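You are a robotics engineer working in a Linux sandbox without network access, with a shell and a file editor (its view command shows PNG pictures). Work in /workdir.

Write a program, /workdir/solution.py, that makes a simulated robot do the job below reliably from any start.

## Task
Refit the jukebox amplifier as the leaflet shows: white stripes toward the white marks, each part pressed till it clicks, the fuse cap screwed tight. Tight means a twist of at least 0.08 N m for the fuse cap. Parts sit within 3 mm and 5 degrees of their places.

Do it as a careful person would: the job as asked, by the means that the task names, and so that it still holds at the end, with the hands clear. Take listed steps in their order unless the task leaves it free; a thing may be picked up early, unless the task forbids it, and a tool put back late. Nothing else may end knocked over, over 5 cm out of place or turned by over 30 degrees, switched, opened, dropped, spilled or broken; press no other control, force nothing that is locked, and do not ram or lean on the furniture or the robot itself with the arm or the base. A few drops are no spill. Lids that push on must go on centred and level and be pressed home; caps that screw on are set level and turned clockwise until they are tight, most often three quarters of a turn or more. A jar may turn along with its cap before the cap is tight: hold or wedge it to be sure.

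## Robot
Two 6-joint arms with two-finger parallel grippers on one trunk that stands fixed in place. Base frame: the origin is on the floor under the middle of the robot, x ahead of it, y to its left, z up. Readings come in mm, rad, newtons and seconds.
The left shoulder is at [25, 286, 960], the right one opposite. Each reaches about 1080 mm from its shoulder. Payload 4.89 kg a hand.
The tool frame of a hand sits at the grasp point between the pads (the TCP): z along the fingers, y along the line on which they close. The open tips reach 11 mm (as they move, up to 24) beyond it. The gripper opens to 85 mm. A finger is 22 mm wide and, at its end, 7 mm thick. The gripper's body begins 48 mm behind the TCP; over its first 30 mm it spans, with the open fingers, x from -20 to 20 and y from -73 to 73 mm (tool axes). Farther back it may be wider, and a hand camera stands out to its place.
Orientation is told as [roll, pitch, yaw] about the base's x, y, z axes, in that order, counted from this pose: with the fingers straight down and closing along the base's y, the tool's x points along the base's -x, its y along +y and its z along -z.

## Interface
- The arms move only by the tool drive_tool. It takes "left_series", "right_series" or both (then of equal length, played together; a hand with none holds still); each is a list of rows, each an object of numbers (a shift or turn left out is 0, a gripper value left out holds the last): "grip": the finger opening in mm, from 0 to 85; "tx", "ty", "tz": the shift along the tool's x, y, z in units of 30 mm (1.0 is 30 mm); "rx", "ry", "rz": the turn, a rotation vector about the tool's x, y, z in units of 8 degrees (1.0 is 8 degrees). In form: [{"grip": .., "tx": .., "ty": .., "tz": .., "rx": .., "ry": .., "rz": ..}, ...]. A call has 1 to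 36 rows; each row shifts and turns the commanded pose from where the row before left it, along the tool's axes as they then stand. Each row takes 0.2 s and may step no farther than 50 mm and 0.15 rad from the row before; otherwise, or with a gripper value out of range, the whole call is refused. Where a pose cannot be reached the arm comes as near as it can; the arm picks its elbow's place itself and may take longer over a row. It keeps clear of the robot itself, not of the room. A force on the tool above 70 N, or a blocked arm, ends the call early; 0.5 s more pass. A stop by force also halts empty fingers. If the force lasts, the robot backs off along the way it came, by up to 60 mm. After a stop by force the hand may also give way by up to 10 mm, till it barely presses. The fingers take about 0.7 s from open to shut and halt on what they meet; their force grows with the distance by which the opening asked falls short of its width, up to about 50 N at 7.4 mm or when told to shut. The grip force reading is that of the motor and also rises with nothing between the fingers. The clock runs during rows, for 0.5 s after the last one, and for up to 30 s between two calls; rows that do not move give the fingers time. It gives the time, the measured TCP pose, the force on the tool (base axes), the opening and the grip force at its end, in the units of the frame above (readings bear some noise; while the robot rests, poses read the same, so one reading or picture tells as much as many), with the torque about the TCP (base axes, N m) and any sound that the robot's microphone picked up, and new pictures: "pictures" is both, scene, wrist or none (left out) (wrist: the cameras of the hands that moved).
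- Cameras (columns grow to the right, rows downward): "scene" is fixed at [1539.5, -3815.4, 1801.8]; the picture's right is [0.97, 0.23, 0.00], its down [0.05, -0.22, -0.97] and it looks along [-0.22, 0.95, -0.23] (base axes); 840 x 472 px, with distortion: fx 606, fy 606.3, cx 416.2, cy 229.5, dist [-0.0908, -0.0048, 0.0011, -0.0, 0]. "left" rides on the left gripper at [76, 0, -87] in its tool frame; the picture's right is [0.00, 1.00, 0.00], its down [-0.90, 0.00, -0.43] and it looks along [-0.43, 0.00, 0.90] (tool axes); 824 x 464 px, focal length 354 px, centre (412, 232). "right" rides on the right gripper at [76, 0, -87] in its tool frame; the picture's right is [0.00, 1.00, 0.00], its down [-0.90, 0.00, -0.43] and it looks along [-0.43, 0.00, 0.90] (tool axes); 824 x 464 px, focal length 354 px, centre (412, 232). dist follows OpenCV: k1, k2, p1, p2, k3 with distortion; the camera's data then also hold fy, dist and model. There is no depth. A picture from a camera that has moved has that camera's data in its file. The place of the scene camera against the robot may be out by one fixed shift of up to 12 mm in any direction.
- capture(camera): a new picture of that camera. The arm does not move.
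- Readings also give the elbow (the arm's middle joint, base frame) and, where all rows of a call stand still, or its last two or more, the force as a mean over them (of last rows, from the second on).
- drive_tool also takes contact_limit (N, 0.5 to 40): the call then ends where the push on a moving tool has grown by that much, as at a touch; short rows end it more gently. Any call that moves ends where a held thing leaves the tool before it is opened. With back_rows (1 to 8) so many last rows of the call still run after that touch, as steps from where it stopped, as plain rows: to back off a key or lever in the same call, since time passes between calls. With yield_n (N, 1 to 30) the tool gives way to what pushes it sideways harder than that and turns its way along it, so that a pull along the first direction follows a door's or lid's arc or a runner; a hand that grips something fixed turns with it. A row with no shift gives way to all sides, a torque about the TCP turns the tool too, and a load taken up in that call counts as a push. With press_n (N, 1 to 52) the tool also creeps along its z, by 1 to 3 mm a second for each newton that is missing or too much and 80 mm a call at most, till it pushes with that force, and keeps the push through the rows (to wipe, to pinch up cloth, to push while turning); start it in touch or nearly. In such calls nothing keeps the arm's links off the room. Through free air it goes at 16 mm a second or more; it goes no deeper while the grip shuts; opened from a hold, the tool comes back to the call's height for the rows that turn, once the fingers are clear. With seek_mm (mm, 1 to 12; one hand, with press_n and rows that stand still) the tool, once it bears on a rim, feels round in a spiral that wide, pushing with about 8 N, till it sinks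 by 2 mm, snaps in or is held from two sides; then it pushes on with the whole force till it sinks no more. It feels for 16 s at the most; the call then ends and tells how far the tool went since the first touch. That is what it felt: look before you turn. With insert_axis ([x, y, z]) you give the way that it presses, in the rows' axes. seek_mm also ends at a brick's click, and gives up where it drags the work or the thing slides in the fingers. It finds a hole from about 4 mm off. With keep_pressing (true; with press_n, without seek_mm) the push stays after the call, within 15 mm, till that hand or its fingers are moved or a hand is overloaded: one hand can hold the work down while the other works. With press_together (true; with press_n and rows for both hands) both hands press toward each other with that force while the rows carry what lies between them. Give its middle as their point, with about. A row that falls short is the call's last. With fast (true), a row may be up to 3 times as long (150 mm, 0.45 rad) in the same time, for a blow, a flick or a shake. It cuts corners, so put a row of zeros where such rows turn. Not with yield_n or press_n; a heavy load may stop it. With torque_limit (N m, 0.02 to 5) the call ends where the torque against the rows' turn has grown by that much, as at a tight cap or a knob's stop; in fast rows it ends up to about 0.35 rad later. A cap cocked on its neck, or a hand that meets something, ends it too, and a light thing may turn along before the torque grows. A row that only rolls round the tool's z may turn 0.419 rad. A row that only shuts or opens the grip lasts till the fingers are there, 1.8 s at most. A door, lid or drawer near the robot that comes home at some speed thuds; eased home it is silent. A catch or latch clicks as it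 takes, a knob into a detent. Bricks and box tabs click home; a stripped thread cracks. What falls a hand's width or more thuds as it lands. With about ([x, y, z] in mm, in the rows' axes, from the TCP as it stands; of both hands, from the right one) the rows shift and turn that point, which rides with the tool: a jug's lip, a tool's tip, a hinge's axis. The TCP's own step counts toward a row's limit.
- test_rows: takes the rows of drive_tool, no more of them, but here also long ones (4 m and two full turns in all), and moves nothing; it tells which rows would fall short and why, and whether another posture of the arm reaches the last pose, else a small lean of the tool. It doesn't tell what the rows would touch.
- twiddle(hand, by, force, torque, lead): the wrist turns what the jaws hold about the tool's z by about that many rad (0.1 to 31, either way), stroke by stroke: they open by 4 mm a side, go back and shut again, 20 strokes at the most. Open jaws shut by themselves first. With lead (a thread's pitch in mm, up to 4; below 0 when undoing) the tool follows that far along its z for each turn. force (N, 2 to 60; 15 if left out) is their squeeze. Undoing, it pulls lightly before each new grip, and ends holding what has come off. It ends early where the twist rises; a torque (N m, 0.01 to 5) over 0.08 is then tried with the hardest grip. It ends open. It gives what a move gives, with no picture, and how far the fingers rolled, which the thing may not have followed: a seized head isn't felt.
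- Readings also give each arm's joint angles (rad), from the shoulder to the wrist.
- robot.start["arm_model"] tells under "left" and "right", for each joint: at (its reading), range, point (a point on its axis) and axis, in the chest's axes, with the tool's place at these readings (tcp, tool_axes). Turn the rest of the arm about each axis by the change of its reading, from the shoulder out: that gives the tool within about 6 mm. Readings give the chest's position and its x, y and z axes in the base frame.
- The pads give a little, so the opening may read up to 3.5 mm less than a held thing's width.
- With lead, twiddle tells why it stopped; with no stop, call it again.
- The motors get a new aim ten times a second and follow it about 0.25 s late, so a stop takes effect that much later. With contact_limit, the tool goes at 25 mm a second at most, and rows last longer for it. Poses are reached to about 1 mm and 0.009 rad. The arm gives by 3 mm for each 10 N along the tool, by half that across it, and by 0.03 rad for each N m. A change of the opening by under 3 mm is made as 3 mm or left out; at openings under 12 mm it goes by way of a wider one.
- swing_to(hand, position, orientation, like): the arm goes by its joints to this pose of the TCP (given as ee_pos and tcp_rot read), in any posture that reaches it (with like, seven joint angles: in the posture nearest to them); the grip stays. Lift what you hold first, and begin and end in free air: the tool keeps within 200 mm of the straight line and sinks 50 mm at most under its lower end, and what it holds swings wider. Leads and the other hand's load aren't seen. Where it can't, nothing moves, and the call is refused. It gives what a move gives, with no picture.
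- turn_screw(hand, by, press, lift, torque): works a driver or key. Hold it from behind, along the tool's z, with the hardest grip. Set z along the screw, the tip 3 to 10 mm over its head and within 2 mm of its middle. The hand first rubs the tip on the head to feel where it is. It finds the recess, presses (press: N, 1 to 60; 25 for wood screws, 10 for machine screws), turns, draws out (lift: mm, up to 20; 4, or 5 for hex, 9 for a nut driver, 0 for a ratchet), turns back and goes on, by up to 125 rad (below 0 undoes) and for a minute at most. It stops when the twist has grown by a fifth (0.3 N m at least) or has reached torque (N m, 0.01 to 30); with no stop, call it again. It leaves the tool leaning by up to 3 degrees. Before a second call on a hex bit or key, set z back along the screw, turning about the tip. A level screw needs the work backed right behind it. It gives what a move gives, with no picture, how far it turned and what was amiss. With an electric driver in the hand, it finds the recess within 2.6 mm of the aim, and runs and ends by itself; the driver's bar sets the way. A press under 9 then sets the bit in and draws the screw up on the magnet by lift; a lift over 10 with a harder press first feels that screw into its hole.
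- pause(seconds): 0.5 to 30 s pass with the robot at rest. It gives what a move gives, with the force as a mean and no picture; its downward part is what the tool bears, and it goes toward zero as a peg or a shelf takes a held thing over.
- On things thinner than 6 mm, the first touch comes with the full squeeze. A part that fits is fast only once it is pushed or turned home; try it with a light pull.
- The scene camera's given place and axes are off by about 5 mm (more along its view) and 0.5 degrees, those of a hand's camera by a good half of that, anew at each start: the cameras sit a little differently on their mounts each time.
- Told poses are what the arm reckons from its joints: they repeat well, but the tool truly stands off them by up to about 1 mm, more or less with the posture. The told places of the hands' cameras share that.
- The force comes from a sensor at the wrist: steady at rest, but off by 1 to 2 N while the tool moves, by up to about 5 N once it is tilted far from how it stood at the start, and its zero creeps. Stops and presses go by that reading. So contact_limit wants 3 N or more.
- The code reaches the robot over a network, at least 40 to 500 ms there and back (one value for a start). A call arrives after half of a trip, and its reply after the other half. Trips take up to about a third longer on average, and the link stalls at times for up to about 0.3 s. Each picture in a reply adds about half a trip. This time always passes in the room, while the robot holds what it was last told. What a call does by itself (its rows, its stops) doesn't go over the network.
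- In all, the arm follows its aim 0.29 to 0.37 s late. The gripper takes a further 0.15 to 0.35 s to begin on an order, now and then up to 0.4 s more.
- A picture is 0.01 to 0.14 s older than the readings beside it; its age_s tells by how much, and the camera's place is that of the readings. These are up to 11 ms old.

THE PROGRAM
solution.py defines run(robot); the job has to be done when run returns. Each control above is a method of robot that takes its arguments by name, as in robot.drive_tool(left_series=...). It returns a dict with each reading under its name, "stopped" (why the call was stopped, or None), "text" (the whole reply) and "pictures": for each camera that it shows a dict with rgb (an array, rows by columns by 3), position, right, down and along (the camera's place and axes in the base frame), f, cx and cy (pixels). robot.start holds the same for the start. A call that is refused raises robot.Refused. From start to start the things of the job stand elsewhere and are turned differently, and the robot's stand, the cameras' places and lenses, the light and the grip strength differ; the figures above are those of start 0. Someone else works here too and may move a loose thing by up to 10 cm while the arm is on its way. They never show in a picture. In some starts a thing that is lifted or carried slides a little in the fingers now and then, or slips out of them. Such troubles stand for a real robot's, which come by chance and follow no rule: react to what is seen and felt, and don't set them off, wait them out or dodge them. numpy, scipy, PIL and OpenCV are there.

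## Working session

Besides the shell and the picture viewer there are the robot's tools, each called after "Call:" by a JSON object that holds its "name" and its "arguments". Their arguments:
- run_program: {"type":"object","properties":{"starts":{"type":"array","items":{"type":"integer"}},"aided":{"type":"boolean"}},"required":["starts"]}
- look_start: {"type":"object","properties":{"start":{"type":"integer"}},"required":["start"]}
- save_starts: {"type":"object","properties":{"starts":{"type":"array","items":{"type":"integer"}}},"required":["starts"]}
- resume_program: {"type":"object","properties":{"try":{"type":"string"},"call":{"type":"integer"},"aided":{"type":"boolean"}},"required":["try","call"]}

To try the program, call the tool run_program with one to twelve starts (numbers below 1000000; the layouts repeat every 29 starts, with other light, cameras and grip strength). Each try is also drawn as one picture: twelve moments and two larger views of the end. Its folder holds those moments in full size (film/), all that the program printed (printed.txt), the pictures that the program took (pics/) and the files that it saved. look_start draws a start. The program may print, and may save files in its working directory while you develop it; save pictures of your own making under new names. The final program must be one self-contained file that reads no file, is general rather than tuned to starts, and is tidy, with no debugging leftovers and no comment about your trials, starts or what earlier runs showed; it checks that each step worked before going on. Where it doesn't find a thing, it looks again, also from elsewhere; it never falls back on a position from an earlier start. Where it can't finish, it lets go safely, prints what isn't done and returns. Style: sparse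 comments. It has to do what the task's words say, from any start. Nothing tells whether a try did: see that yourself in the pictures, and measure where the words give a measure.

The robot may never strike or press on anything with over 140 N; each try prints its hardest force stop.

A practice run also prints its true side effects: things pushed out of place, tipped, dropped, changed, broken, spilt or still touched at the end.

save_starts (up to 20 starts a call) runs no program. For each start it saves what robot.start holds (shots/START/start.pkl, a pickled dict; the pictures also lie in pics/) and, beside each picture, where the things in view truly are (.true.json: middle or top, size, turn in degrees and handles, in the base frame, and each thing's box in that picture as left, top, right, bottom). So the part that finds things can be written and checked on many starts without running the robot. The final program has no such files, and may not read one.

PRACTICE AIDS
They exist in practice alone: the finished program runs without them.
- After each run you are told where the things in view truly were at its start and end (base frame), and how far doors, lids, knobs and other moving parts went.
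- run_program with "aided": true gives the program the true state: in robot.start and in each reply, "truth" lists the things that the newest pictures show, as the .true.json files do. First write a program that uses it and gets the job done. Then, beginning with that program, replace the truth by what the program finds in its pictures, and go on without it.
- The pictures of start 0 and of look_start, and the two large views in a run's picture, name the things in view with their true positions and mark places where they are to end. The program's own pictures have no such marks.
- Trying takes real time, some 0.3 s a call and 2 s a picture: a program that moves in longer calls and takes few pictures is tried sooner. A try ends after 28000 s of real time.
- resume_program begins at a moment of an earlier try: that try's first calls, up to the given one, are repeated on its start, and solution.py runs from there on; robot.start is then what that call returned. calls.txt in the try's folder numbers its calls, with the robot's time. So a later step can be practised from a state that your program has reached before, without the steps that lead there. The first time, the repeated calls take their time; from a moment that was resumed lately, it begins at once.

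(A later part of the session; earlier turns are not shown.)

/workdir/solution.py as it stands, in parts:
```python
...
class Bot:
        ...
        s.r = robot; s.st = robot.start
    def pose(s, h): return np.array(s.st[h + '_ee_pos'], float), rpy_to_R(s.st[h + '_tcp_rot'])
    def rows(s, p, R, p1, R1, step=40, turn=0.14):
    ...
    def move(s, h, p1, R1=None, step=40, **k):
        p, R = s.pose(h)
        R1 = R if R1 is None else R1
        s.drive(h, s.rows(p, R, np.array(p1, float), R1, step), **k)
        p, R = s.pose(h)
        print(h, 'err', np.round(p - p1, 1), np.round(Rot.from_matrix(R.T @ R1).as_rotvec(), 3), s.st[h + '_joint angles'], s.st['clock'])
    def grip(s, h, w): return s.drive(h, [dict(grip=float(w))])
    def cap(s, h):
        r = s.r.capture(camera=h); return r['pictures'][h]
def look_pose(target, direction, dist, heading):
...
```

View /workdir/view/m.png

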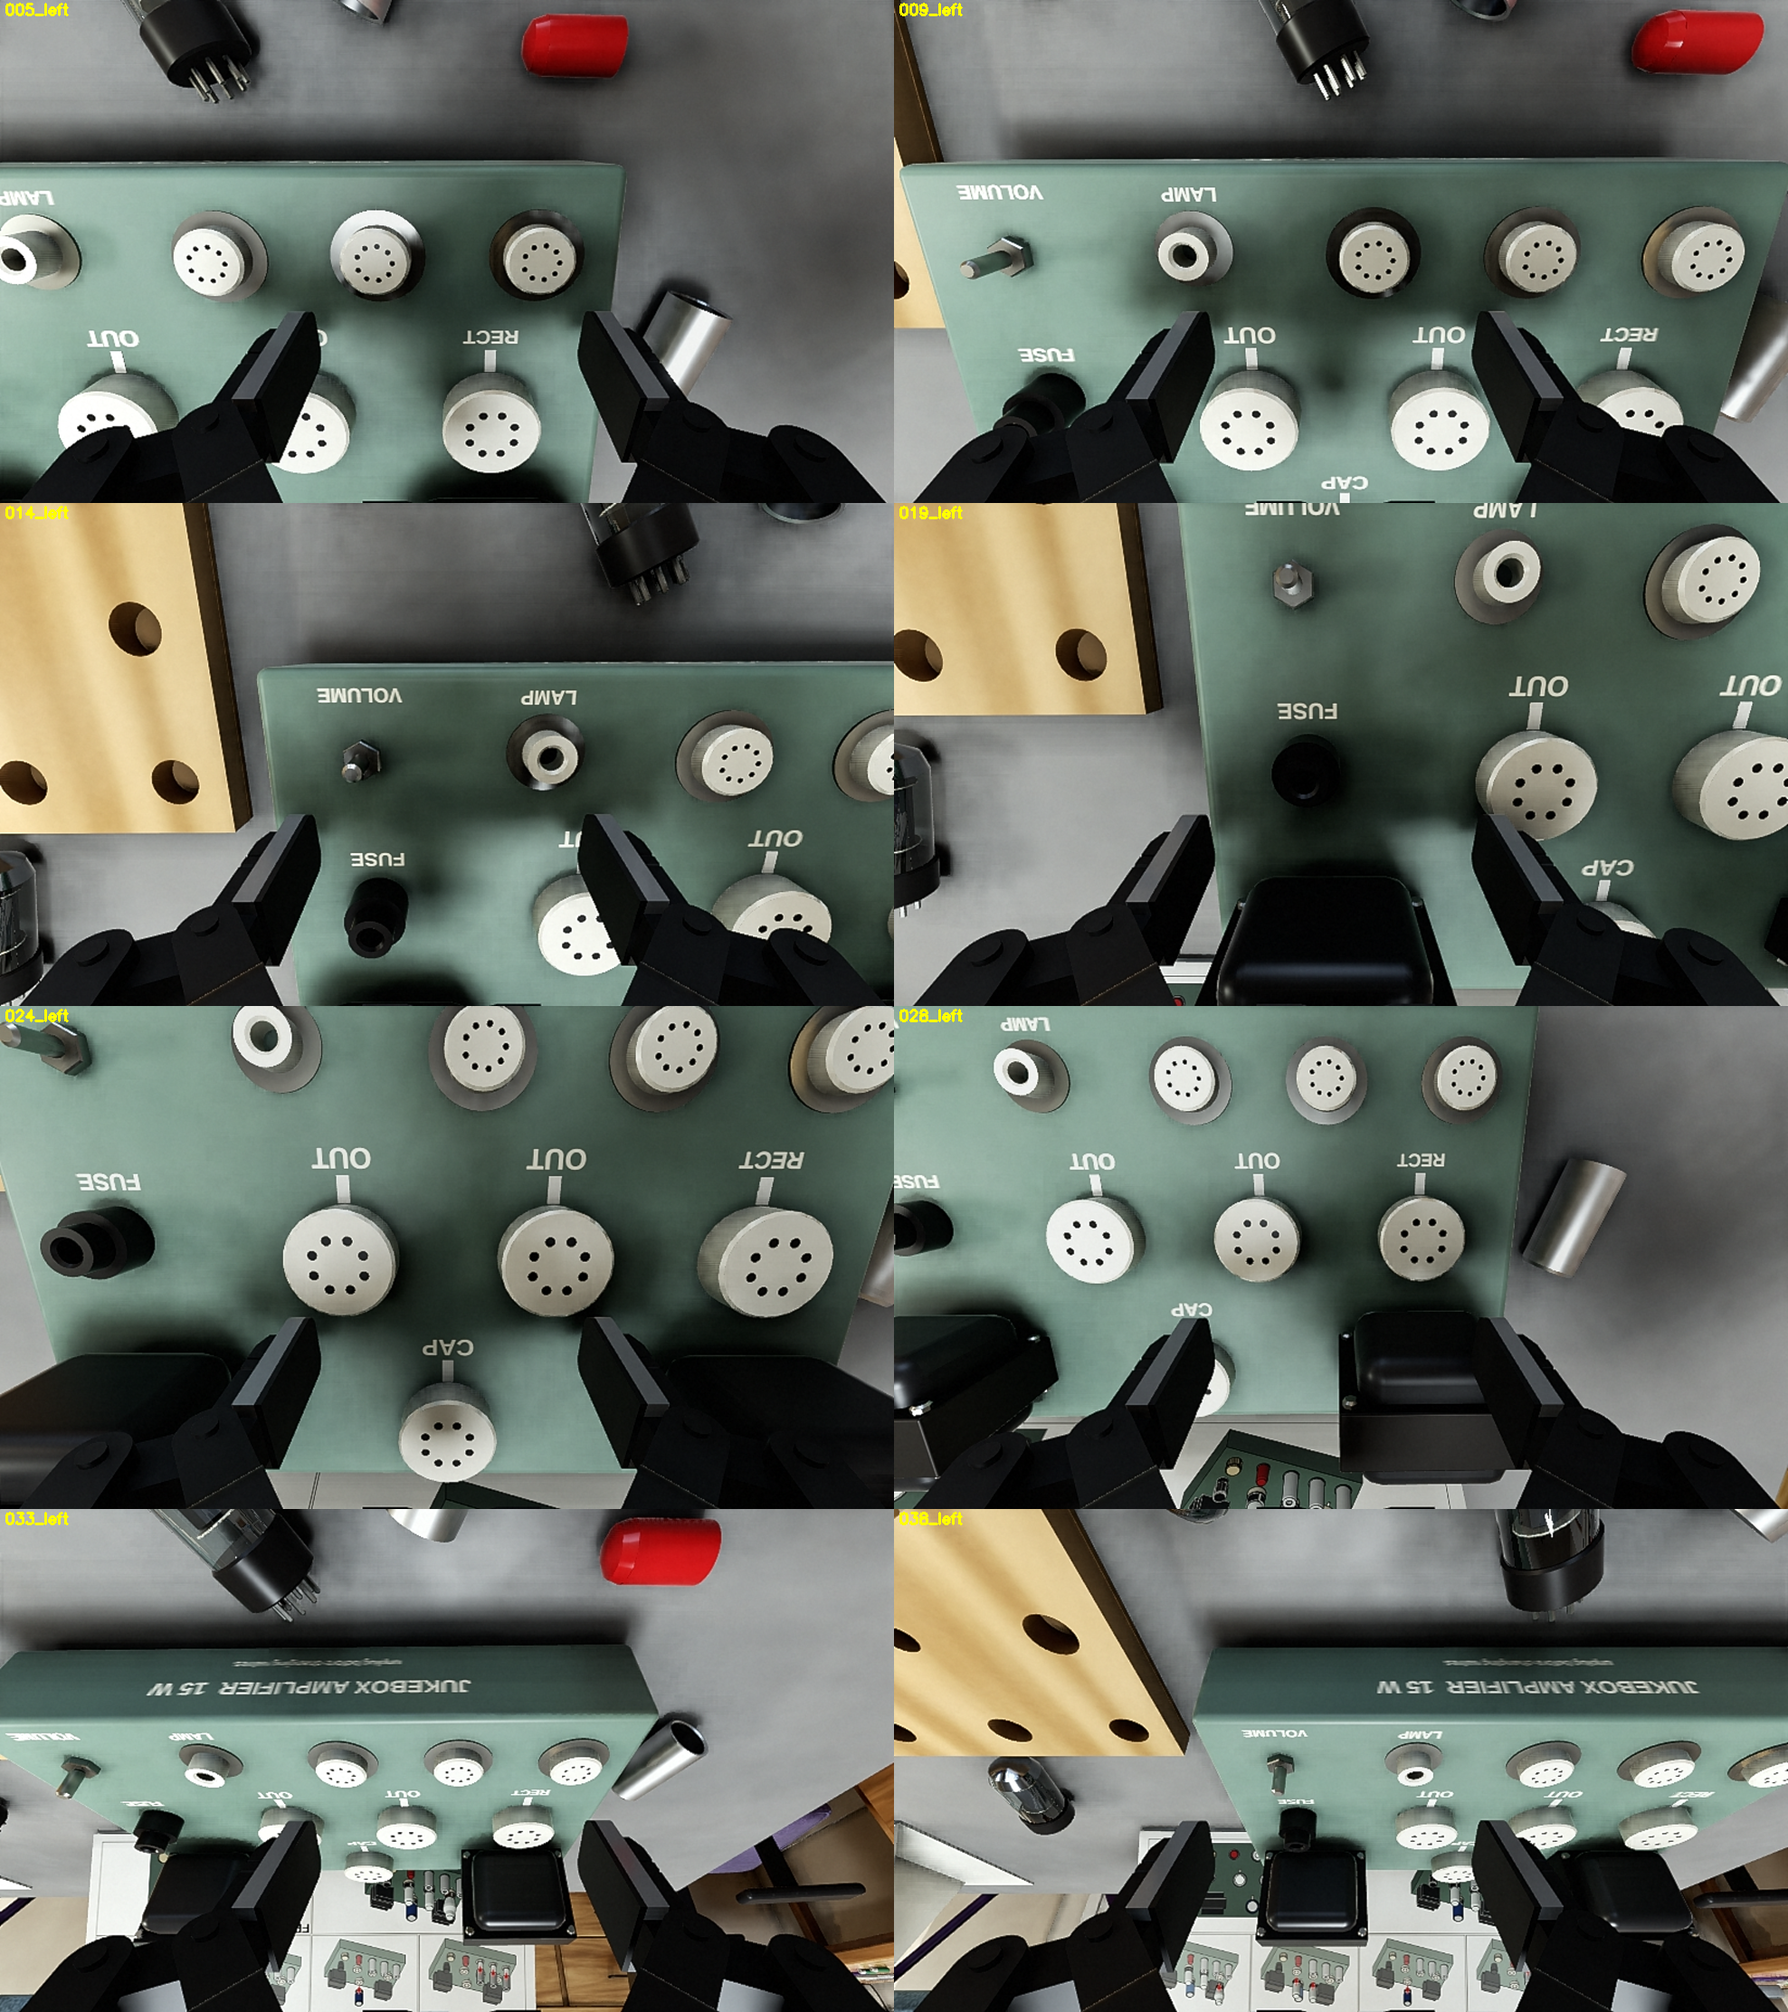

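View /workdir/view/m2.png

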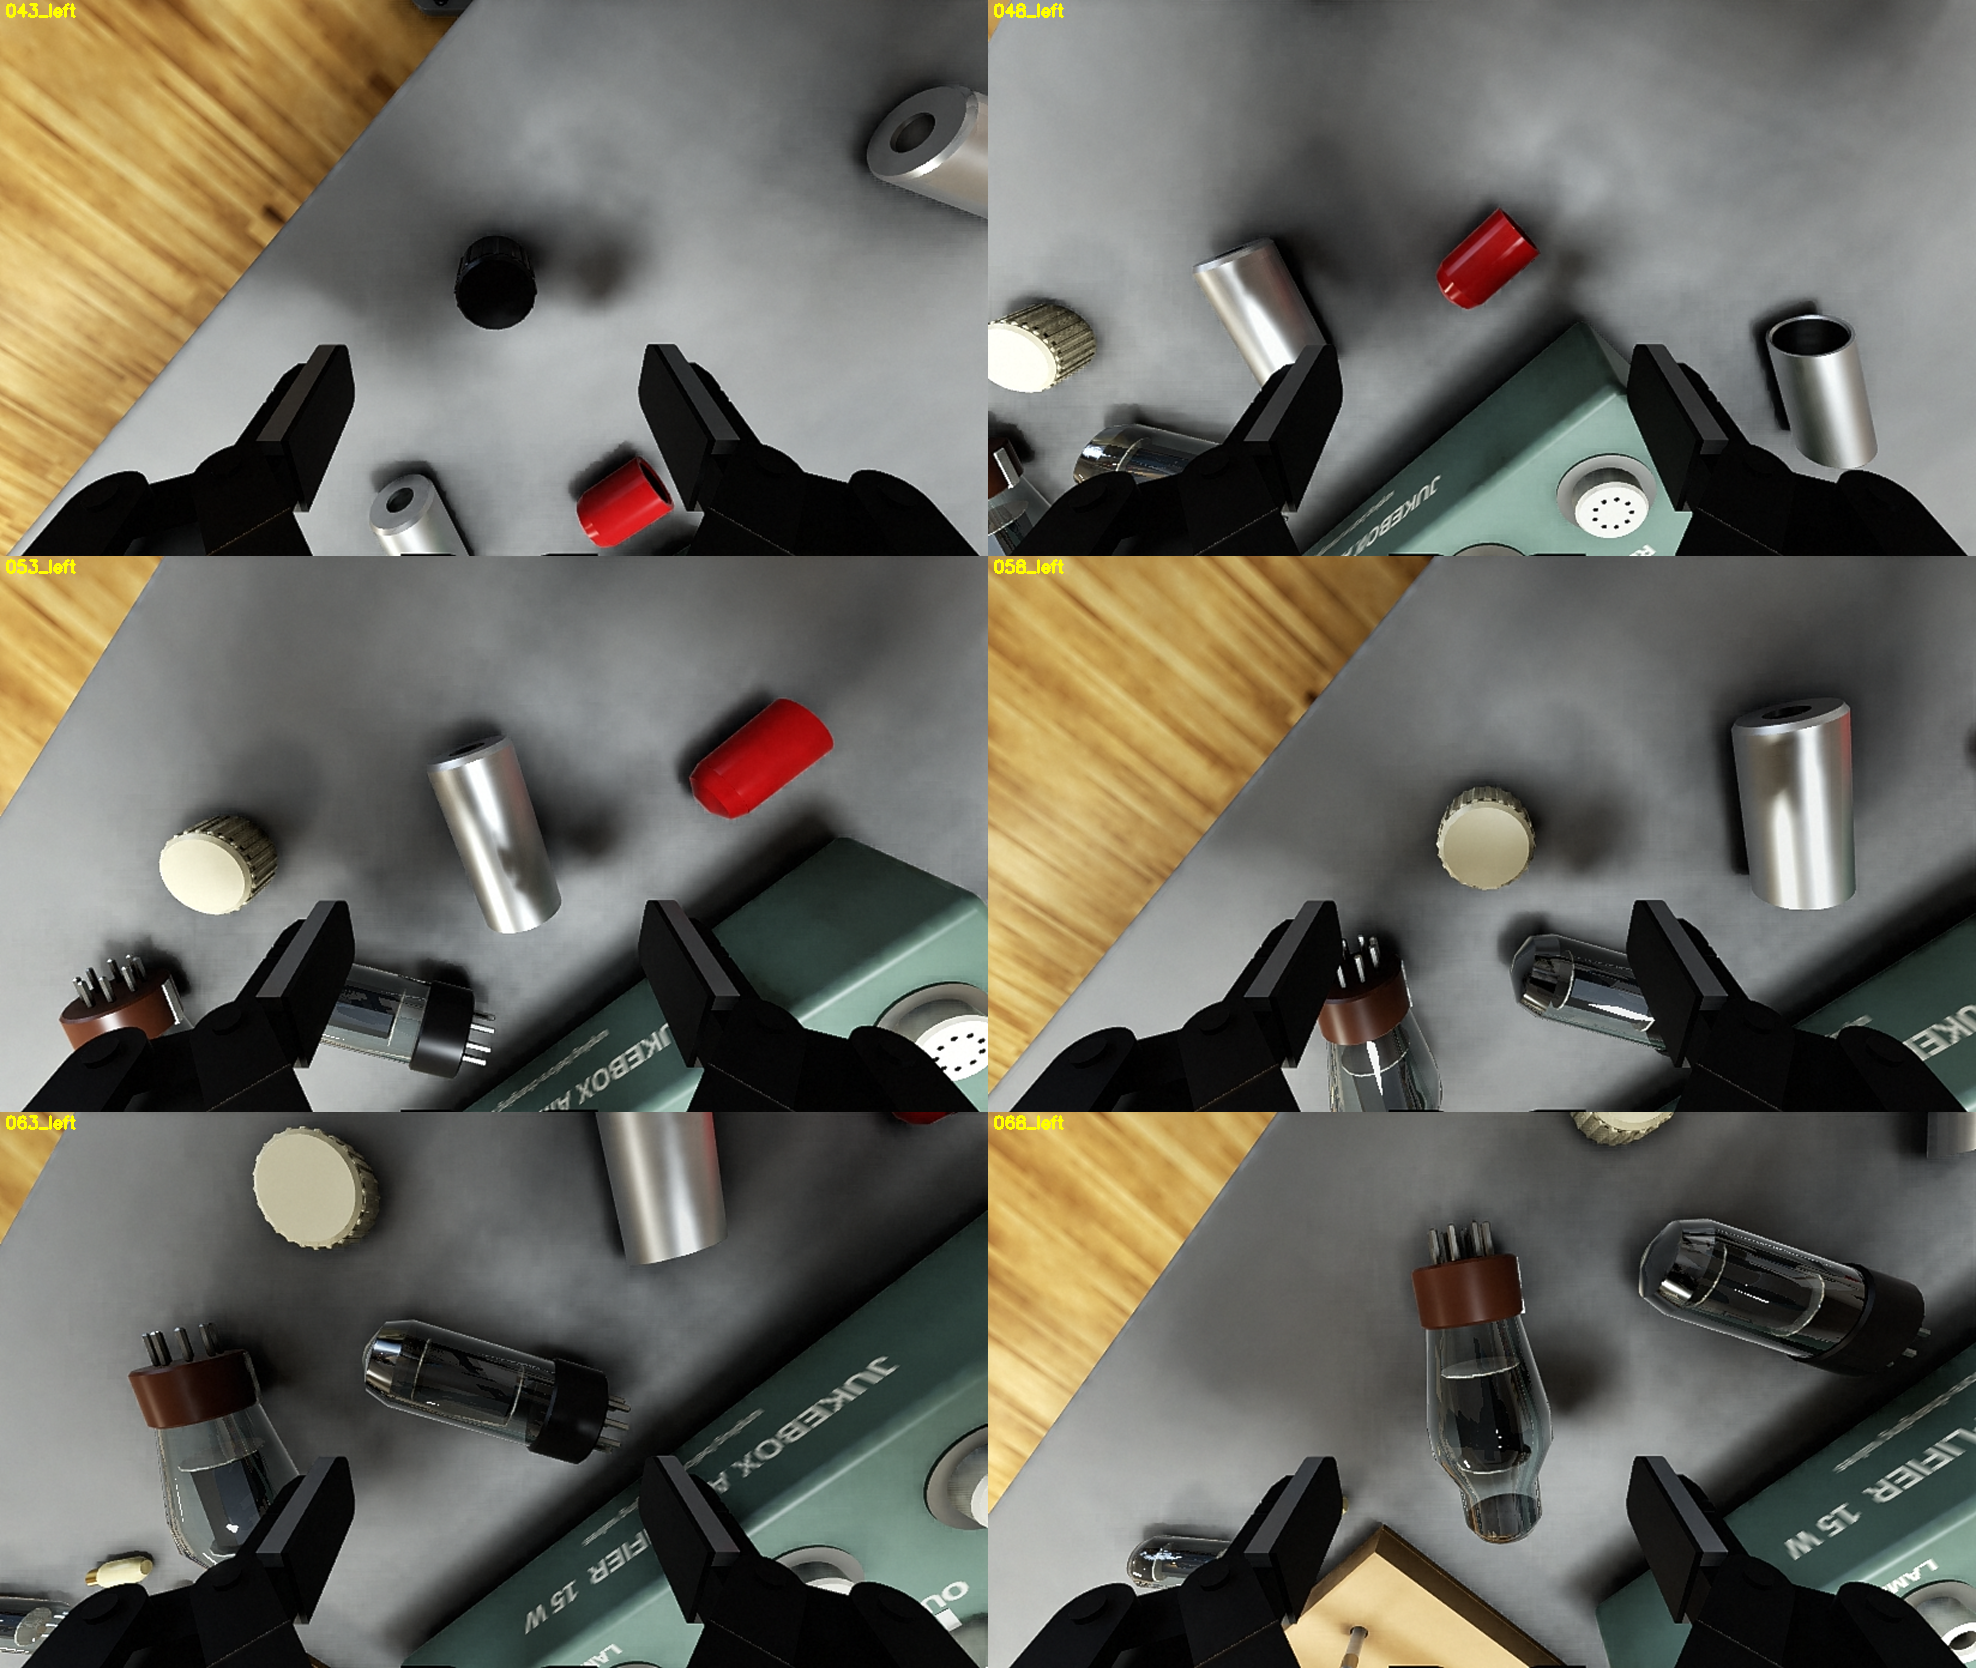

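View /workdir/view/m3.png

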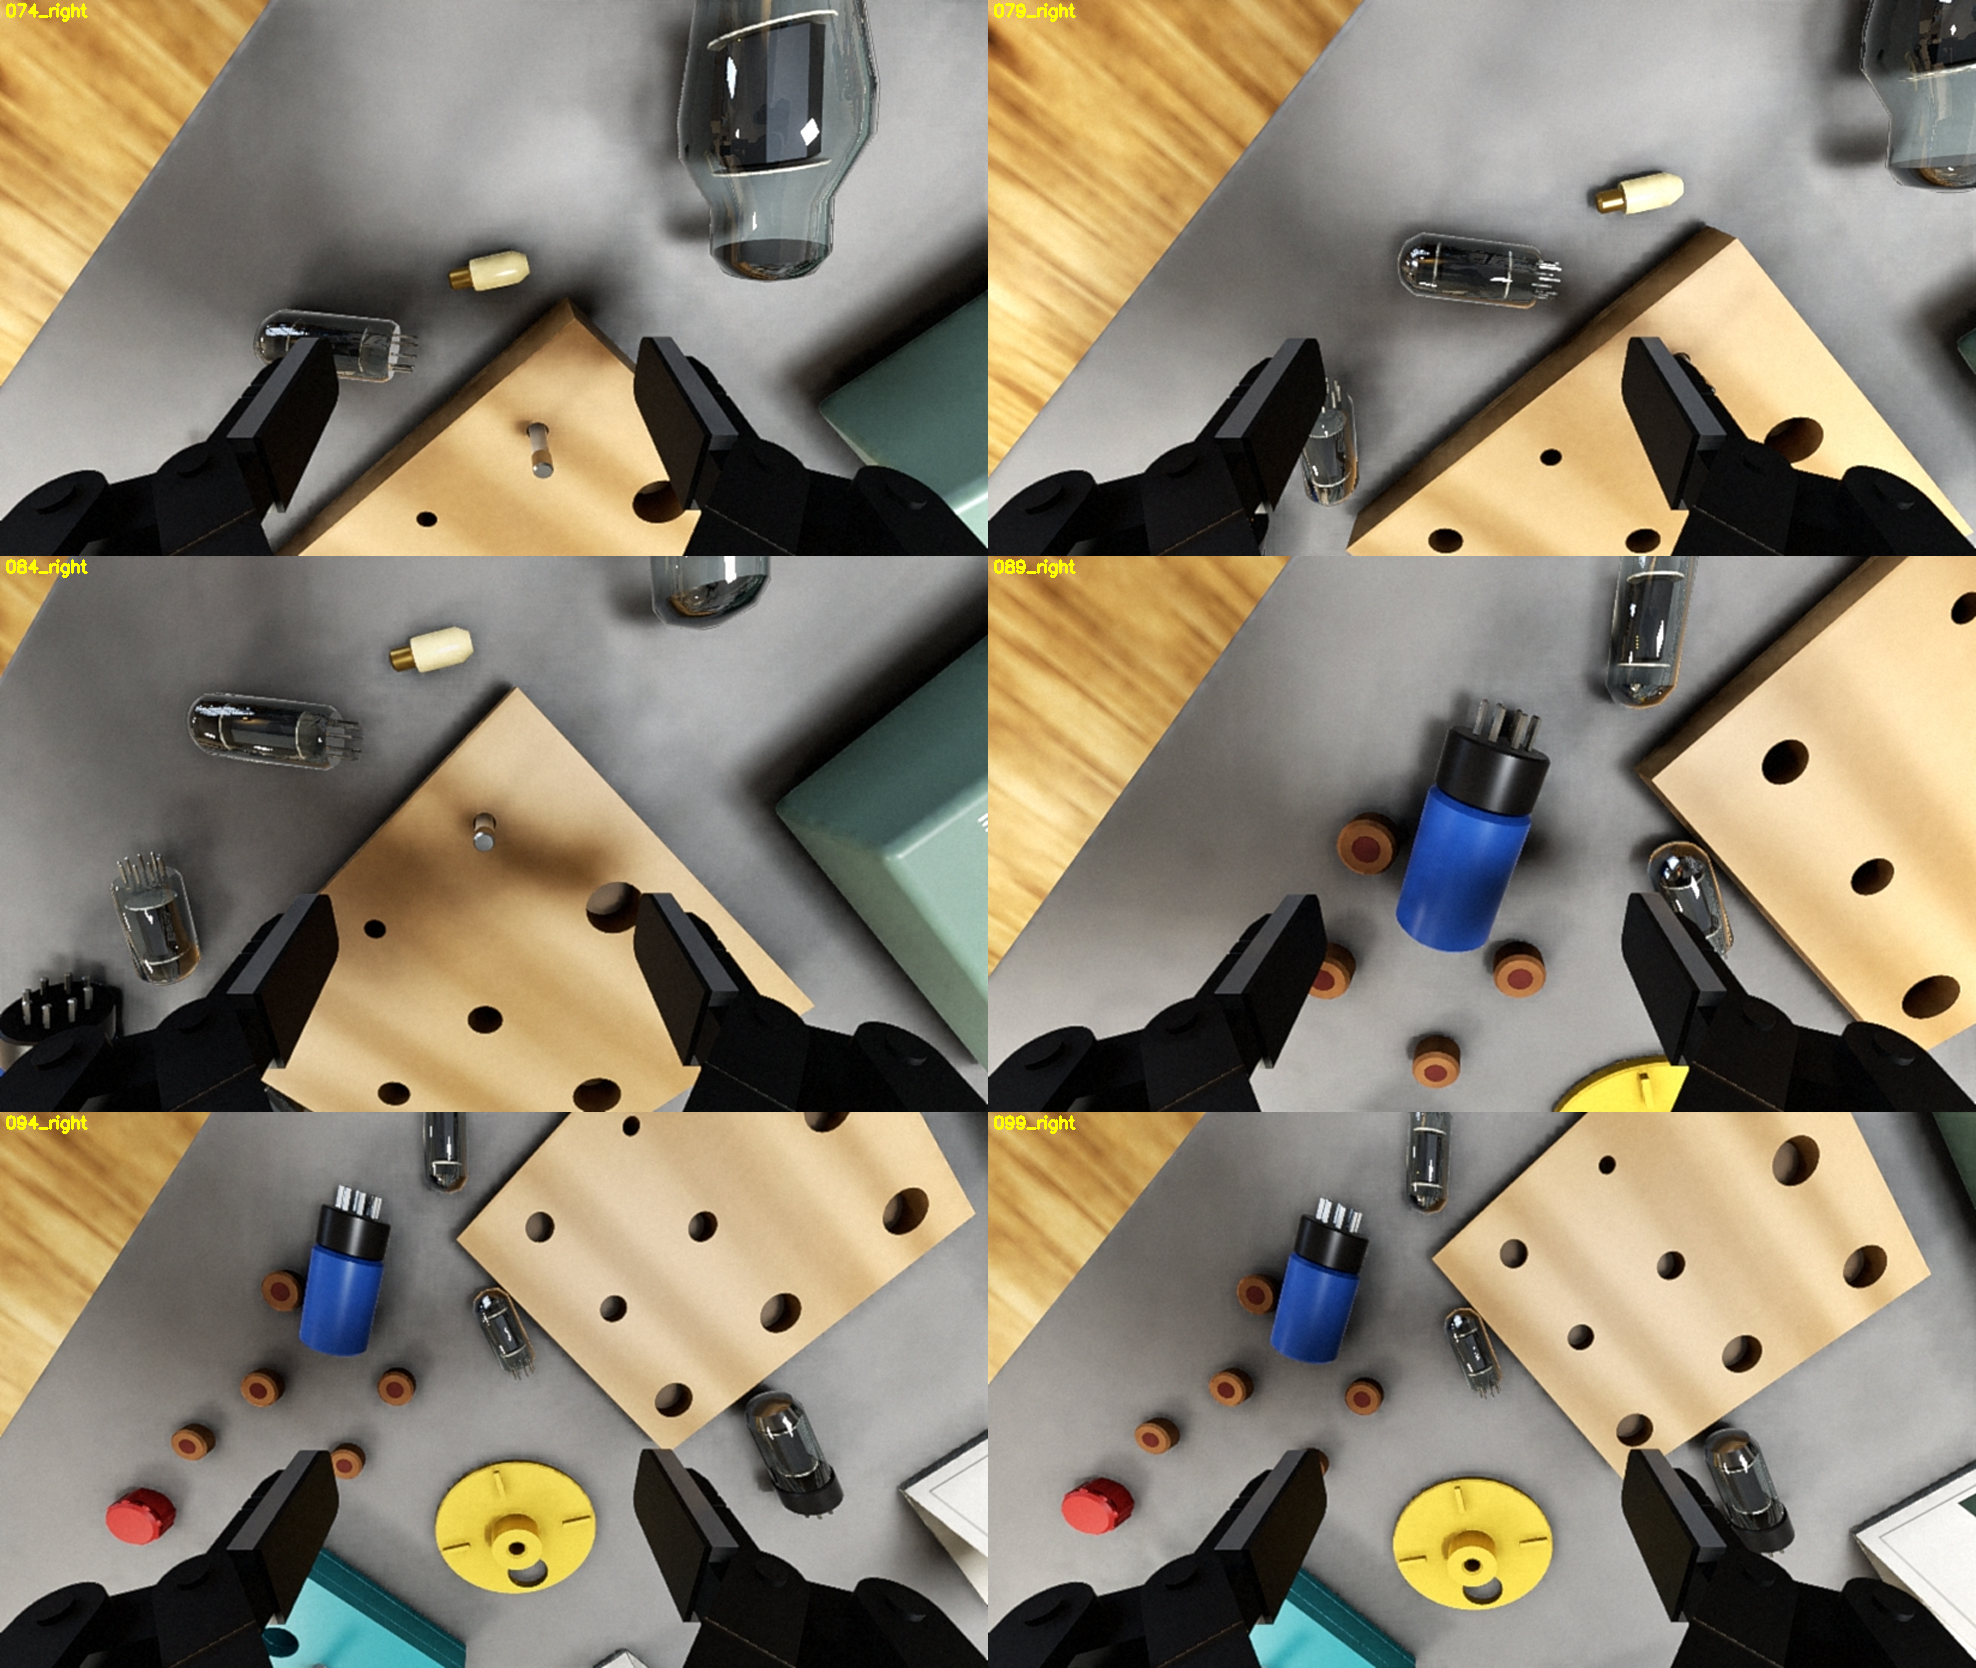

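```bash
cd /workdir
cat > lib/kin.py <<'E'
import numpy as np, cv2
from scipy.spatial.transform import Rotation
DOWN = np.diag([-1.0, 1.0, -1.0])
UP = np.array([0.0, 0.0, 1.0])
def unit(v):
    v = np.asarray(v, float)
    return v / np.maximum(np.linalg.norm(v, axis=-1, keepdims=True), 1e-12)
def frame(p=(0, 0, 0), R=None):
    T = np.eye(4); T[:3, 3] = p
    if R is not None: T[:3, :3] = R
    return T
def turn(x=0.0, y=0.0, z=0.0):
    return frame(R=Rotation.from_rotvec([x, y, z]).as_matrix())
def shift(x=0.0, y=0.0, z=0.0): return frame((x, y, z))
def apply(T, p): return np.asarray(p) @ np.swapaxes(T[..., :3, :3], -1, -2) + (T[..., None, :3, 3] if T.ndim > 2 else T[:3, 3])
inv = np.linalg.inv
def rotvec(T): return Rotation.from_matrix(T[..., :3, :3]).as_rotvec()
EYE = frame((76, 0, -87), np.array([[0.0, 1.0, 0.0], [-0.9026, 0.0, -0.4305], [-0.4305, 0.0, 0.9026]]).T)
UPPER, FORE, SIDE, WRIST, REACH = 425.0, 392.0, 134.0, 100.0, 242.0
LOW = np.array([-2.9, -1.2, 0.2, -1.05, 0.35, -2.98]); HIGH = np.array([2.9, 1.85, 2.7, 4.6, 2.79, 2.98])
class Chain:
    def __init__(self, side, base):
        self.s, self.base = side, np.array(base, float)
    def links(self, q):
        q = np.asarray(q, float); s = self.s
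        a = [q[..., i, None] for i in range(6)]
        d = np.cos(a[0]) * [1, 0, 0] - s * np.sin(a[0]) * [0, 1, 0]
        n = np.cross(UP, d)
        ray = lambda t: np.sin(t) * d + np.cos(t) * UP
        elbow = self.base + UPPER * ray(a[1])
        wrist = elbow + FORE * ray(a[1] + a[2])
        pitch = a[1] + a[2] - a[3] + np.pi / 2
        w = ray(pitch)
        z = np.sin(a[4]) * ray(pitch + np.pi / 2) - s * np.cos(a[4]) * n
        x = -np.cos(a[5]) * w + s * np.sin(a[5]) * np.cross(z, w)
        T = np.zeros(q.shape[:-1] + (4, 4)); T[..., 3, 3] = 1
        T[..., :3, 0], T[..., :3, 1], T[..., :3, 2] = x, np.cross(z, x), z
        T[..., :3, 3] = wrist - s * SIDE * n + WRIST * w + REACH * z
        return T, elbow, wrist, -s * n, w
    def fk(self, q): return self.links(q)[0]
    def ik(self, T):
        s = self.s; x, z = T[..., :3, 0], T[..., :3, 2]
        W = T[..., :3, 3] - REACH * z - self.base
        with np.errstate(invalid='ignore', divide='ignore'):
            head = np.arctan2(W[..., 1], W[..., 0]) + s * np.arcsin(SIDE / np.hypot(W[..., 0], W[..., 1]))
            d = np.stack([np.cos(head), np.sin(head), 0 * head], -1); n = np.cross(UP, d)
            a5 = np.arccos(-s * (z * n).sum(-1))
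            pitch = np.arctan2(-z[..., 2], (z * d).sum(-1)); pitch = np.where(pitch < -np.pi / 2, pitch + 2 * np.pi, pitch)
            w = np.sin(pitch)[..., None] * d + np.cos(pitch)[..., None] * UP
            a6 = np.arctan2(s * (x * np.cross(z, w)).sum(-1), -(x * w).sum(-1))
            out, up = (W * d).sum(-1) - WRIST * np.sin(pitch), W[..., 2] - WRIST * np.cos(pitch)
            a3 = np.arccos((out ** 2 + up ** 2 - UPPER ** 2 - FORE ** 2) / (2 * UPPER * FORE))
            a2 = np.arctan2(out, up) - np.arctan2(FORE * np.sin(a3), UPPER + FORE * np.cos(a3))
            q = np.stack([-s * head, a2, a3, a2 + a3 - pitch + np.pi / 2, a5, a6], -1)
            return np.where(((q > LOW) & (q < HIGH)).all(-1, keepdims=True), q, np.nan)
def between(A, B, step=40.0, angle=0.14):
    rv = rotvec(inv(A) @ B)
    n = int(max(1, np.ceil(np.linalg.norm(B[:3, 3] - A[:3, 3]) / step), np.ceil(np.linalg.norm(rv) / angle)))
    return np.array([frame(A[:3, 3] + (B[:3, 3] - A[:3, 3]) * t, (A @ turn(*rv * t))[:3, :3]) for t in np.arange(1, n + 1) / n])
def rows_along(A, path):
    rows = []
    for B in path:
        D = inv(A) @ B; A = B
        rows.append(dict(zip(('tx', 'ty', 'tz', 'rx', 'ry', 'rz'), map(float, [*D[:3, 3] / 30, *rotvec(D) / np.radians(8)]))))
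    return rows
def look(target, direction, dist, heading):
    a = unit(direction); right = np.array([-np.sin(heading), np.cos(heading), 0]); right = unit(right - a * (right @ a))
    return frame(np.array(target) - a * dist, np.column_stack([right, np.cross(a, right), a])) @ inv(EYE)
class Bot:
    def __init__(s, robot):
        s.r = robot; s.st = robot.start
        s.chain = {'left': Chain(1, (60, 420, 960)), 'right': Chain(-1, (60, -420, 960))}
        s.cmd = {h: s.pose(h) for h in s.chain}
    def pose(s, h): return frame(s.st[h + '_ee_pos'], Rotation.from_euler('xyz', s.st[h + '_tcp_rot']).as_matrix() @ DOWN)
    def q(s, h): return np.delete(s.st[h + '_joint angles'], 2)
    def drive(s, h, rows, **k):
        for i in range(0, len(rows), 36):
            s.st = s.r.drive_tool(**{h + '_series': rows[i:i + 36]}, **k)
            if s.st['stopped']: print('stopped', s.st['stopped']); s.cmd[h] = s.pose(h); break
        return s.st
    def err(s, h):
        E = inv(s.cmd[h]) @ s.pose(h); return np.round(E[:3, 3], 1), np.round(rotvec(E), 3)
    def follow(s, h, path, **k):
        rows = rows_along(s.cmd[h], path); s.cmd[h] = path[-1]
        s.drive(h, rows, **k); print(h, 'err', *s.err(h), s.st['clock'])
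    def line(s, h, T, step=40, **k): s.follow(h, between(s.cmd[h], T, step), **k)
    def joint(s, h, T, **k):
        c = s.chain[h]; q0, q1 = c.ik(s.cmd[h]), c.ik(T)
        assert np.isfinite(q0).all() and np.isfinite(q1).all(), (q0, q1)
        n = 1
        while True:
            path = c.fk(q0 + (q1 - q0) * (np.arange(n + 1) / n)[:, None])
            D = inv(path[:-1]) @ path[1:]
            if np.linalg.norm(D[:, :3, 3], axis=1).max() < 45 and np.linalg.norm(rotvec(D), axis=1).max() < 0.145: break
            n += 1
        s.follow(h, path[1:], **k)
    def grip(s, h, w): return s.drive(h, [dict(grip=float(w))])
    def cap(s, h, log=None):
        s.st = s.r.capture(camera=h); return s.st['pictures'][h]
E
python3 - <<'E'
import sys; sys.path.insert(0,'/workdir/lib')
from kin import *
import pickle
for s in range(0,29,5):
    d=pickle.load(open(f'/workdir/shots/{s}/start.pkl','rb'))
    class R: start=d
    b=Bot(R)
    for h in b.chain:
        T=b.pose(h); c=b.chain[h]
        print(h,np.round(c.ik(T)-b.q(h),3),np.round((c.fk(c.ik(T))-T)[:3,3],3), np.abs(c.fk(c.ik(T))-T).max()<1e-6)
T=frame((773.7, 102.1, 928.3),Rotation.from_euler('xyz',[0.007, 0.45, 0.785]).as_matrix()@DOWN)
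print(b.chain['left'].ik(T),[0.138, 0.894, 0.0, 0.81, 1.414, 1.22, 0.871])
E
cat lib/kin.py > solution.py; cat >> solution.py <<'E'
import pickle, time
def run(robot):
    b = Bot(robot); log = []
    def cap(h):
        p = b.cap(h); log.append((h, {k: v for k, v in b.st.items() if k != 'pictures'}, p))
    c = np.array([752, 80, 785.])
    b.joint('right', frame((420, -520, 1080), DOWN))
    for h in ('left', 'right'):
        for hd, az, el, dist in [(45, 45, 90, 260), (0, 0, 70, 250), (110, 90, 70, 250), (-60, -40, 70, 250), (-120, -100, 75, 270), (150, 0, 80, 270), (45, 45, 55, 260), (-150, 30, 80, 270), (-90, 20, 75, 250)]:
            az, el = np.radians([az, el])
            T = look(c, [np.cos(az) * np.cos(el), np.sin(az) * np.cos(el), -np.sin(el)], dist, np.radians(hd))
            if not np.isfinite(b.chain[h].ik(T)).all() or T[2, 3] < 890: print('skip', h, hd); continue
            b.joint(h, T); cap(h)
            print(b.q(h) - b.chain[h].ik(b.pose(h)))
        if h == 'left':
            for i in range(3): b.drive(h, [{}]); print('still', b.err(h))
            b.joint('left', frame((420, 520, 1080), DOWN))
    b.joint('right', frame((450, -350, 1080), DOWN))
    G = frame((480, 60, 1000), DOWN)
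    for yaw, ws in ((90, (85, 40, 0)), (0, (30,))):
        b.joint('left', turn(z=0) @ frame(G[:3, 3], (turn(z=np.radians(yaw)) @ frame(R=DOWN))[:3, :3]))
        T = look(G[:3, 3] + [0, 0, 70], [0.3, 1, -0.15], 290, np.radians(73))
        b.joint('right', T)
        for w in ws:
            b.grip('left', w); print(b.st['text'] if w == 0 else b.st['left_width']); cap('right'); cap('left')
    pickle.dump(log, open('log.pkl', 'wb'))
E
```

```text
left [ 0.001 -0.    -0.001 -0.     0.     0.001] [-0.  0.  0.] True
right [ 0.     0.     0.    -0.    -0.    -0.001] [0. 0. 0.] True
left [-0.     0.001  0.001 -0.    -0.    -0.   ] [ 0.  0. -0.] True
right [-0.001 -0.     0.     0.002 -0.    -0.001] [0. 0. 0.] True
left [-0.     0.001  0.001  0.001 -0.    -0.   ] [ 0. -0.  0.] True
right [ 0.001 -0.     0.    -0.    -0.     0.001] [0. 0. 0.] True
left [ 0.001  0.     0.001 -0.    -0.     0.001] [ 0. -0.  0.] True
right [ 0.    -0.    -0.001 -0.001 -0.     0.   ] [0. 0. 0.] True
left [ 0.    -0.     0.    -0.    -0.    -0.001] [-0.  0. -0.] True
right [-0.001  0.     0.     0.001  0.    -0.001] [-0.  0. -0.] True
left [-0.     0.     0.001  0.     0.    -0.   ] [0. 0. 0.] True
right [-0.     0.001 -0.    -0.001 -0.    -0.   ] [0. 0. 0.] True
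[0.13773813 0.89304495 0.81015339 1.41377122 1.22117127 0.86967026] [0.138, 0.894, 0.0, 0.81, 1.414, 1.22, 0.871]
```

Call:
{"name": "run_program", "arguments": {"starts": [0]}}

```text
start 0: the program crashed; ended at 5 s after 3 calls; force stops 0; side effects: none; picture: runs/006_start0/film.png
truly, at the start (base frame, mm): amplifier chassis middle [752.0, 80.0, 787.0], turned -45.0 degrees; cartridge fuse middle [793.0, -194.0, 750.0], turned -45.0 degrees; small valve middle [834.0, -319.0, 740.0], turned 178.0 degrees; valve shield middle [416.0, 179.0, 744.0], turned -18.0 degrees; small valve middle [763.0, -262.0, 740.0], turned 83.0 degrees; valve shield middle [611.0, 220.0, 744.0], turned 115.0 degrees; small valve middle [930.0, -291.0, 740.0], turned -65.0 degrees; valve shield middle [578.0, -3.0, 744.0], turned -72.0 degrees; capacitor middle [896.0, -371.0, 747.0], turned 72.0 degrees; tall valve middle [682.0, -141.0, 750.0], turned 121.0 degrees; output valve middle [1004.0, -118.0, 746.0], turned -57.0 degrees; output valve middle [651.0, -48.0, 746.0], turned -17.0 degrees; fuse cap middle [453.0, 27.0, 742.0], turned 22.0 degrees; pilot bulb middle [739.0, -211.0, 735.0], turned -77.0 degrees; lamp cover middle [555.0, 79.0, 741.0], turned -46.0 degrees; volume knob middle [590.0, -101.0, 740.0], turned -2.0 degrees
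truly, at the end (base frame, mm): amplifier chassis middle [752.0, 80.0, 787.0], turned -45.0 degrees; cartridge fuse middle [793.0, -194.0, 750.0], turned -45.0 degrees; small valve middle [834.0, -319.0, 740.0], turned 178.0 degrees; valve shield middle [416.0, 179.0, 744.0], turned -18.0 degrees; valve shield middle [611.0, 220.0, 744.0], turned 115.0 degrees; small valve middle [930.0, -291.0, 740.0], turned -65.0 degrees; valve shield middle [578.0, -3.0, 744.0], turned -72.0 degrees; capacitor middle [896.0, -371.0, 747.0], turned 72.0 degrees; tall valve middle [682.0, -141.0, 750.0], turned 121.0 degrees; output valve middle [1004.0, -118.0, 746.0], turned -57.0 degrees; output valve middle [651.0, -48.0, 746.0], turned -17.0 degrees; lamp cover middle [555.0, 79.0, 741.0], turned -46.0 degrees; volume knob middle [590.0, -101.0, 740.0], turned -2.0 degrees; amplifier leaflet middle [960.0, 188.0, 863.0], turned -46.0 degrees; valve block middle [875.0, -190.0, 739.0], turned -45.0 degrees
right err [ 0.4 -0.1  0.1] [-0.002 -0.002 -0.   ] 2.3
left err [-0.2  0.2  0.6] [ 0.     0.004 -0.001] 4.6
Traceback (most recent call last):
  File "solution.py", line 113, in run
    print(b.q(h) - b.chain[h].ik(b.pose(h)))
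          ~~~^^^
  File "solution.py", line 75, in q
    def q(s, h): return np.delete(s.st[h + '_joint angles'], 2)
                                  ~~~~^^^^^^^^^^^^^^^^^^^^^
KeyError: 'left_joint angles'
```

```bash
cd /workdir; ls runs/ runs/006*; cat runs/006*/printed.txt | head -70
```

```text
runs/:
002_start1
004_start0
005_start0
006_start0

runs/006_start0:
calls.txt
film
film.png
pics
printed.txt
solution.py
right err [ 0.4 -0.1  0.1] [-0.002 -0.002 -0.   ] 2.3
left err [-0.2  0.2  0.6] [ 0.     0.004 -0.001] 4.6
Traceback (most recent call last):
  File "solution.py", line 113, in run
    print(b.q(h) - b.chain[h].ik(b.pose(h)))
          ~~~^^^
  File "solution.py", line 75, in q
    def q(s, h): return np.delete(s.st[h + '_joint angles'], 2)
                                  ~~~~^^^^^^^^^^^^^^^^^^^^^
KeyError: 'left_joint angles'
```

```bash
cd /workdir; sed -i "s/s.st = s.r.capture(camera=h); return s.st\['pictures'\]\[h\]/r = s.r.capture(camera=h); s.st = {**s.st, **r}; s.last = r; return r['pictures'][h]/" lib/kin.py solution.py; sed -i "s/^    pickle.dump/    print(b.last['text'], b.last.keys())\n    pickle.dump/" solution.py
```

```text
(no output)
```

Call:
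{"name": "run_program", "arguments": {"starts": [0], "aided": true}}

```text
start 0: the program ran to its end; ended at 111 s after 54 calls; force stops 0; side effects: none; picture: runs/007_start0/film.png
truly, at the start (base frame, mm): amplifier chassis middle [752.0, 80.0, 787.0], turned -45.0 degrees; cartridge fuse middle [793.0, -194.0, 750.0], turned -45.0 degrees; small valve middle [834.0, -319.0, 740.0], turned 178.0 degrees; valve shield middle [416.0, 179.0, 744.0], turned -18.0 degrees; small valve middle [763.0, -262.0, 740.0], turned 83.0 degrees; valve shield middle [611.0, 220.0, 744.0], turned 115.0 degrees; small valve middle [930.0, -291.0, 740.0], turned -65.0 degrees; valve shield middle [578.0, -3.0, 744.0], turned -72.0 degrees; capacitor middle [896.0, -371.0, 747.0], turned 72.0 degrees; tall valve middle [682.0, -141.0, 750.0], turned 121.0 degrees; output valve middle [1004.0, -118.0, 746.0], turned -57.0 degrees; output valve middle [651.0, -48.0, 746.0], turned -17.0 degrees; fuse cap middle [453.0, 27.0, 742.0], turned 22.0 degrees; pilot bulb middle [739.0, -211.0, 735.0], turned -77.0 degrees; lamp cover middle [555.0, 79.0, 741.0], turned -46.0 degrees; volume knob middle [590.0, -101.0, 740.0], turned -2.0 degrees
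truly, at the end (base frame, mm): amplifier chassis middle [752.0, 80.0, 787.0], turned -45.0 degrees; small valve middle [834.0, -319.0, 740.0], turned 178.0 degrees; valve shield middle [416.0, 179.0, 744.0], turned -18.0 degrees; small valve middle [763.0, -262.0, 740.0], turned 83.0 degrees; valve shield middle [611.0, 220.0, 744.0], turned 115.0 degrees; valve shield middle [578.0, -3.0, 744.0], turned -72.0 degrees; capacitor middle [896.0, -371.0, 747.0], turned 72.0 degrees; tall valve middle [682.0, -141.0, 750.0], turned 121.0 degrees; output valve middle [1004.0, -118.0, 746.0], turned -57.0 degrees; output valve middle [651.0, -48.0, 746.0], turned -17.0 degrees; fuse cap middle [453.0, 27.0, 742.0], turned 22.0 degrees; pilot bulb middle [739.0, -211.0, 735.0], turned -77.0 degrees; lamp cover middle [555.0, 79.0, 741.0], turned -46.0 degrees; volume knob middle [590.0, -101.0, 740.0], turned -2.0 degrees
44160544e-04 -4.68480541e-05  5.80277569e-04 -6.65482066e-04
  1.76488528e-03 -7.53972093e-05]
still (array([-0.2, -0.1,  0.5]), array([-0.004, -0.004,  0.001]))
still (array([-0.2, -0.1,  0.5]), array([-0.004, -0.004,  0.001]))
still (array([-0.2, -0.1,  0.5]), array([-0.004, -0.004,  0.001]))
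left err [0.  0.5 1. ] [0.004 0.    0.003] 50.4
skip right 45
right err [ 0.2 -0.3  0.3] [-0.  0.  0.] 55.9
[-0.0012164  -0.00054706 -0.00060818 -0.00030468  0.00121797 -0.00036858]
right err [ 0.7 -0.  -0.5] [-0.001 -0.001 -0.002] 60.1
[-0.00046191 -0.0015672   0.00258178  0.0022422  -0.00092275  0.00043322]
right err [-0.5 -0.4  0.1] [ 0.001 -0.005  0.001] 65.7
[-0.00055202  0.00060945 -0.00065996 -0.0016706  -0.00068636 -0.0003178 ]
right err [-0.5 -0.3  0.2] [ 0.001 -0.003  0.002] 68.6
[-0.00029729 -0.00058181 -0.00162963 -0.0006193  -0.00071596 -0.00075831]
right err [-0.2  0.1  0.3] [-0.    -0.002 -0.001] 76.8
[ 4.60210774e-04 -1.75591078e-04 -4.73552856e-05 -3.92488903e-04
  2.31824477e-04  1.95889812e-04]
right err [ 1.1 -0.2 -0.1] [0.    0.004 0.001] 81.0
[-9.16912935e-05 -7.41535902e-04  1.36778546e-03  1.72957098e-03
  7.37046766e-04  6.05278900e-04]
skip right -150
right err [-0.7 -0.2 -0.4] [-0.001 -0.002 -0.   ] 85.7
[ 7.79639659e-04 -7.00405076e-04 -1.59595451e-04  2.89688764e-05
 -2.98421004e-04  1.63673783e-03]
right err [ 1.3  0.  -0.2] [ 0.    -0.004  0.007] 89.7
left err [0.1 0.2 0.7] [-0.002 -0.002 -0.003] 93.6
right err [-0.7  1.1  0.2] [0.004 0.004 0.001] 96.9
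85.2
40.4
clock: 103.2
left_ee_pos: [479.8, 60.6, 999.2]
left_tcp_rot: [0.002, 0.002, 1.574]
left_force: [0.0, 0.1, -0.4]
left_mean force: [-0.07, 0.0, -0.25]
left_torque: [0.0, 0.0, -0.01]
left_width: 0.0
left_grasp_force: 35.8
left_joint angles: [0.463, 0.164, 0.0, 1.766, 1.929, 1.569, 2.037]
left_elbow: [118.9, 383.2, 1379.0]
right_ee_pos: [429.8, -104.5, 1126.7]
right_tcp_rot: [-0.002, -0.981, 1.278]
right_force: [-1.2, -2.5, -1.3]
right_mean force: [-1.27, -2.64, -0.94]
right_torque: [0.29, -0.1, -0.07]
right_width: 85.2
right_grasp_force: 0.1
right_joint angles: [-0.037, -0.377, 0.0, 2.285, 2.272, 0.639, -1.127]
right_elbow: [-96.1, -406.8, 1355.0]
left joints allow a turn about the tool's z of: [5.061, -0.873]
chest position: [0.1, 0.0, 960.1]
chest axes: [[1.0, 0.0, 0.0], [0.0, 1.0, 0.0], [0.0, 0.0, 1.0]]
left err [0.2 0.5 0.7] [-0.     0.    -0.002] 107.2
right err [-0.7  0.7  0.2] [0.003 0.002 0.   ] 108.3
30.0
taken dict_keys(['stopped', 'text', 'taken', 'truth', 'pictures'])
```

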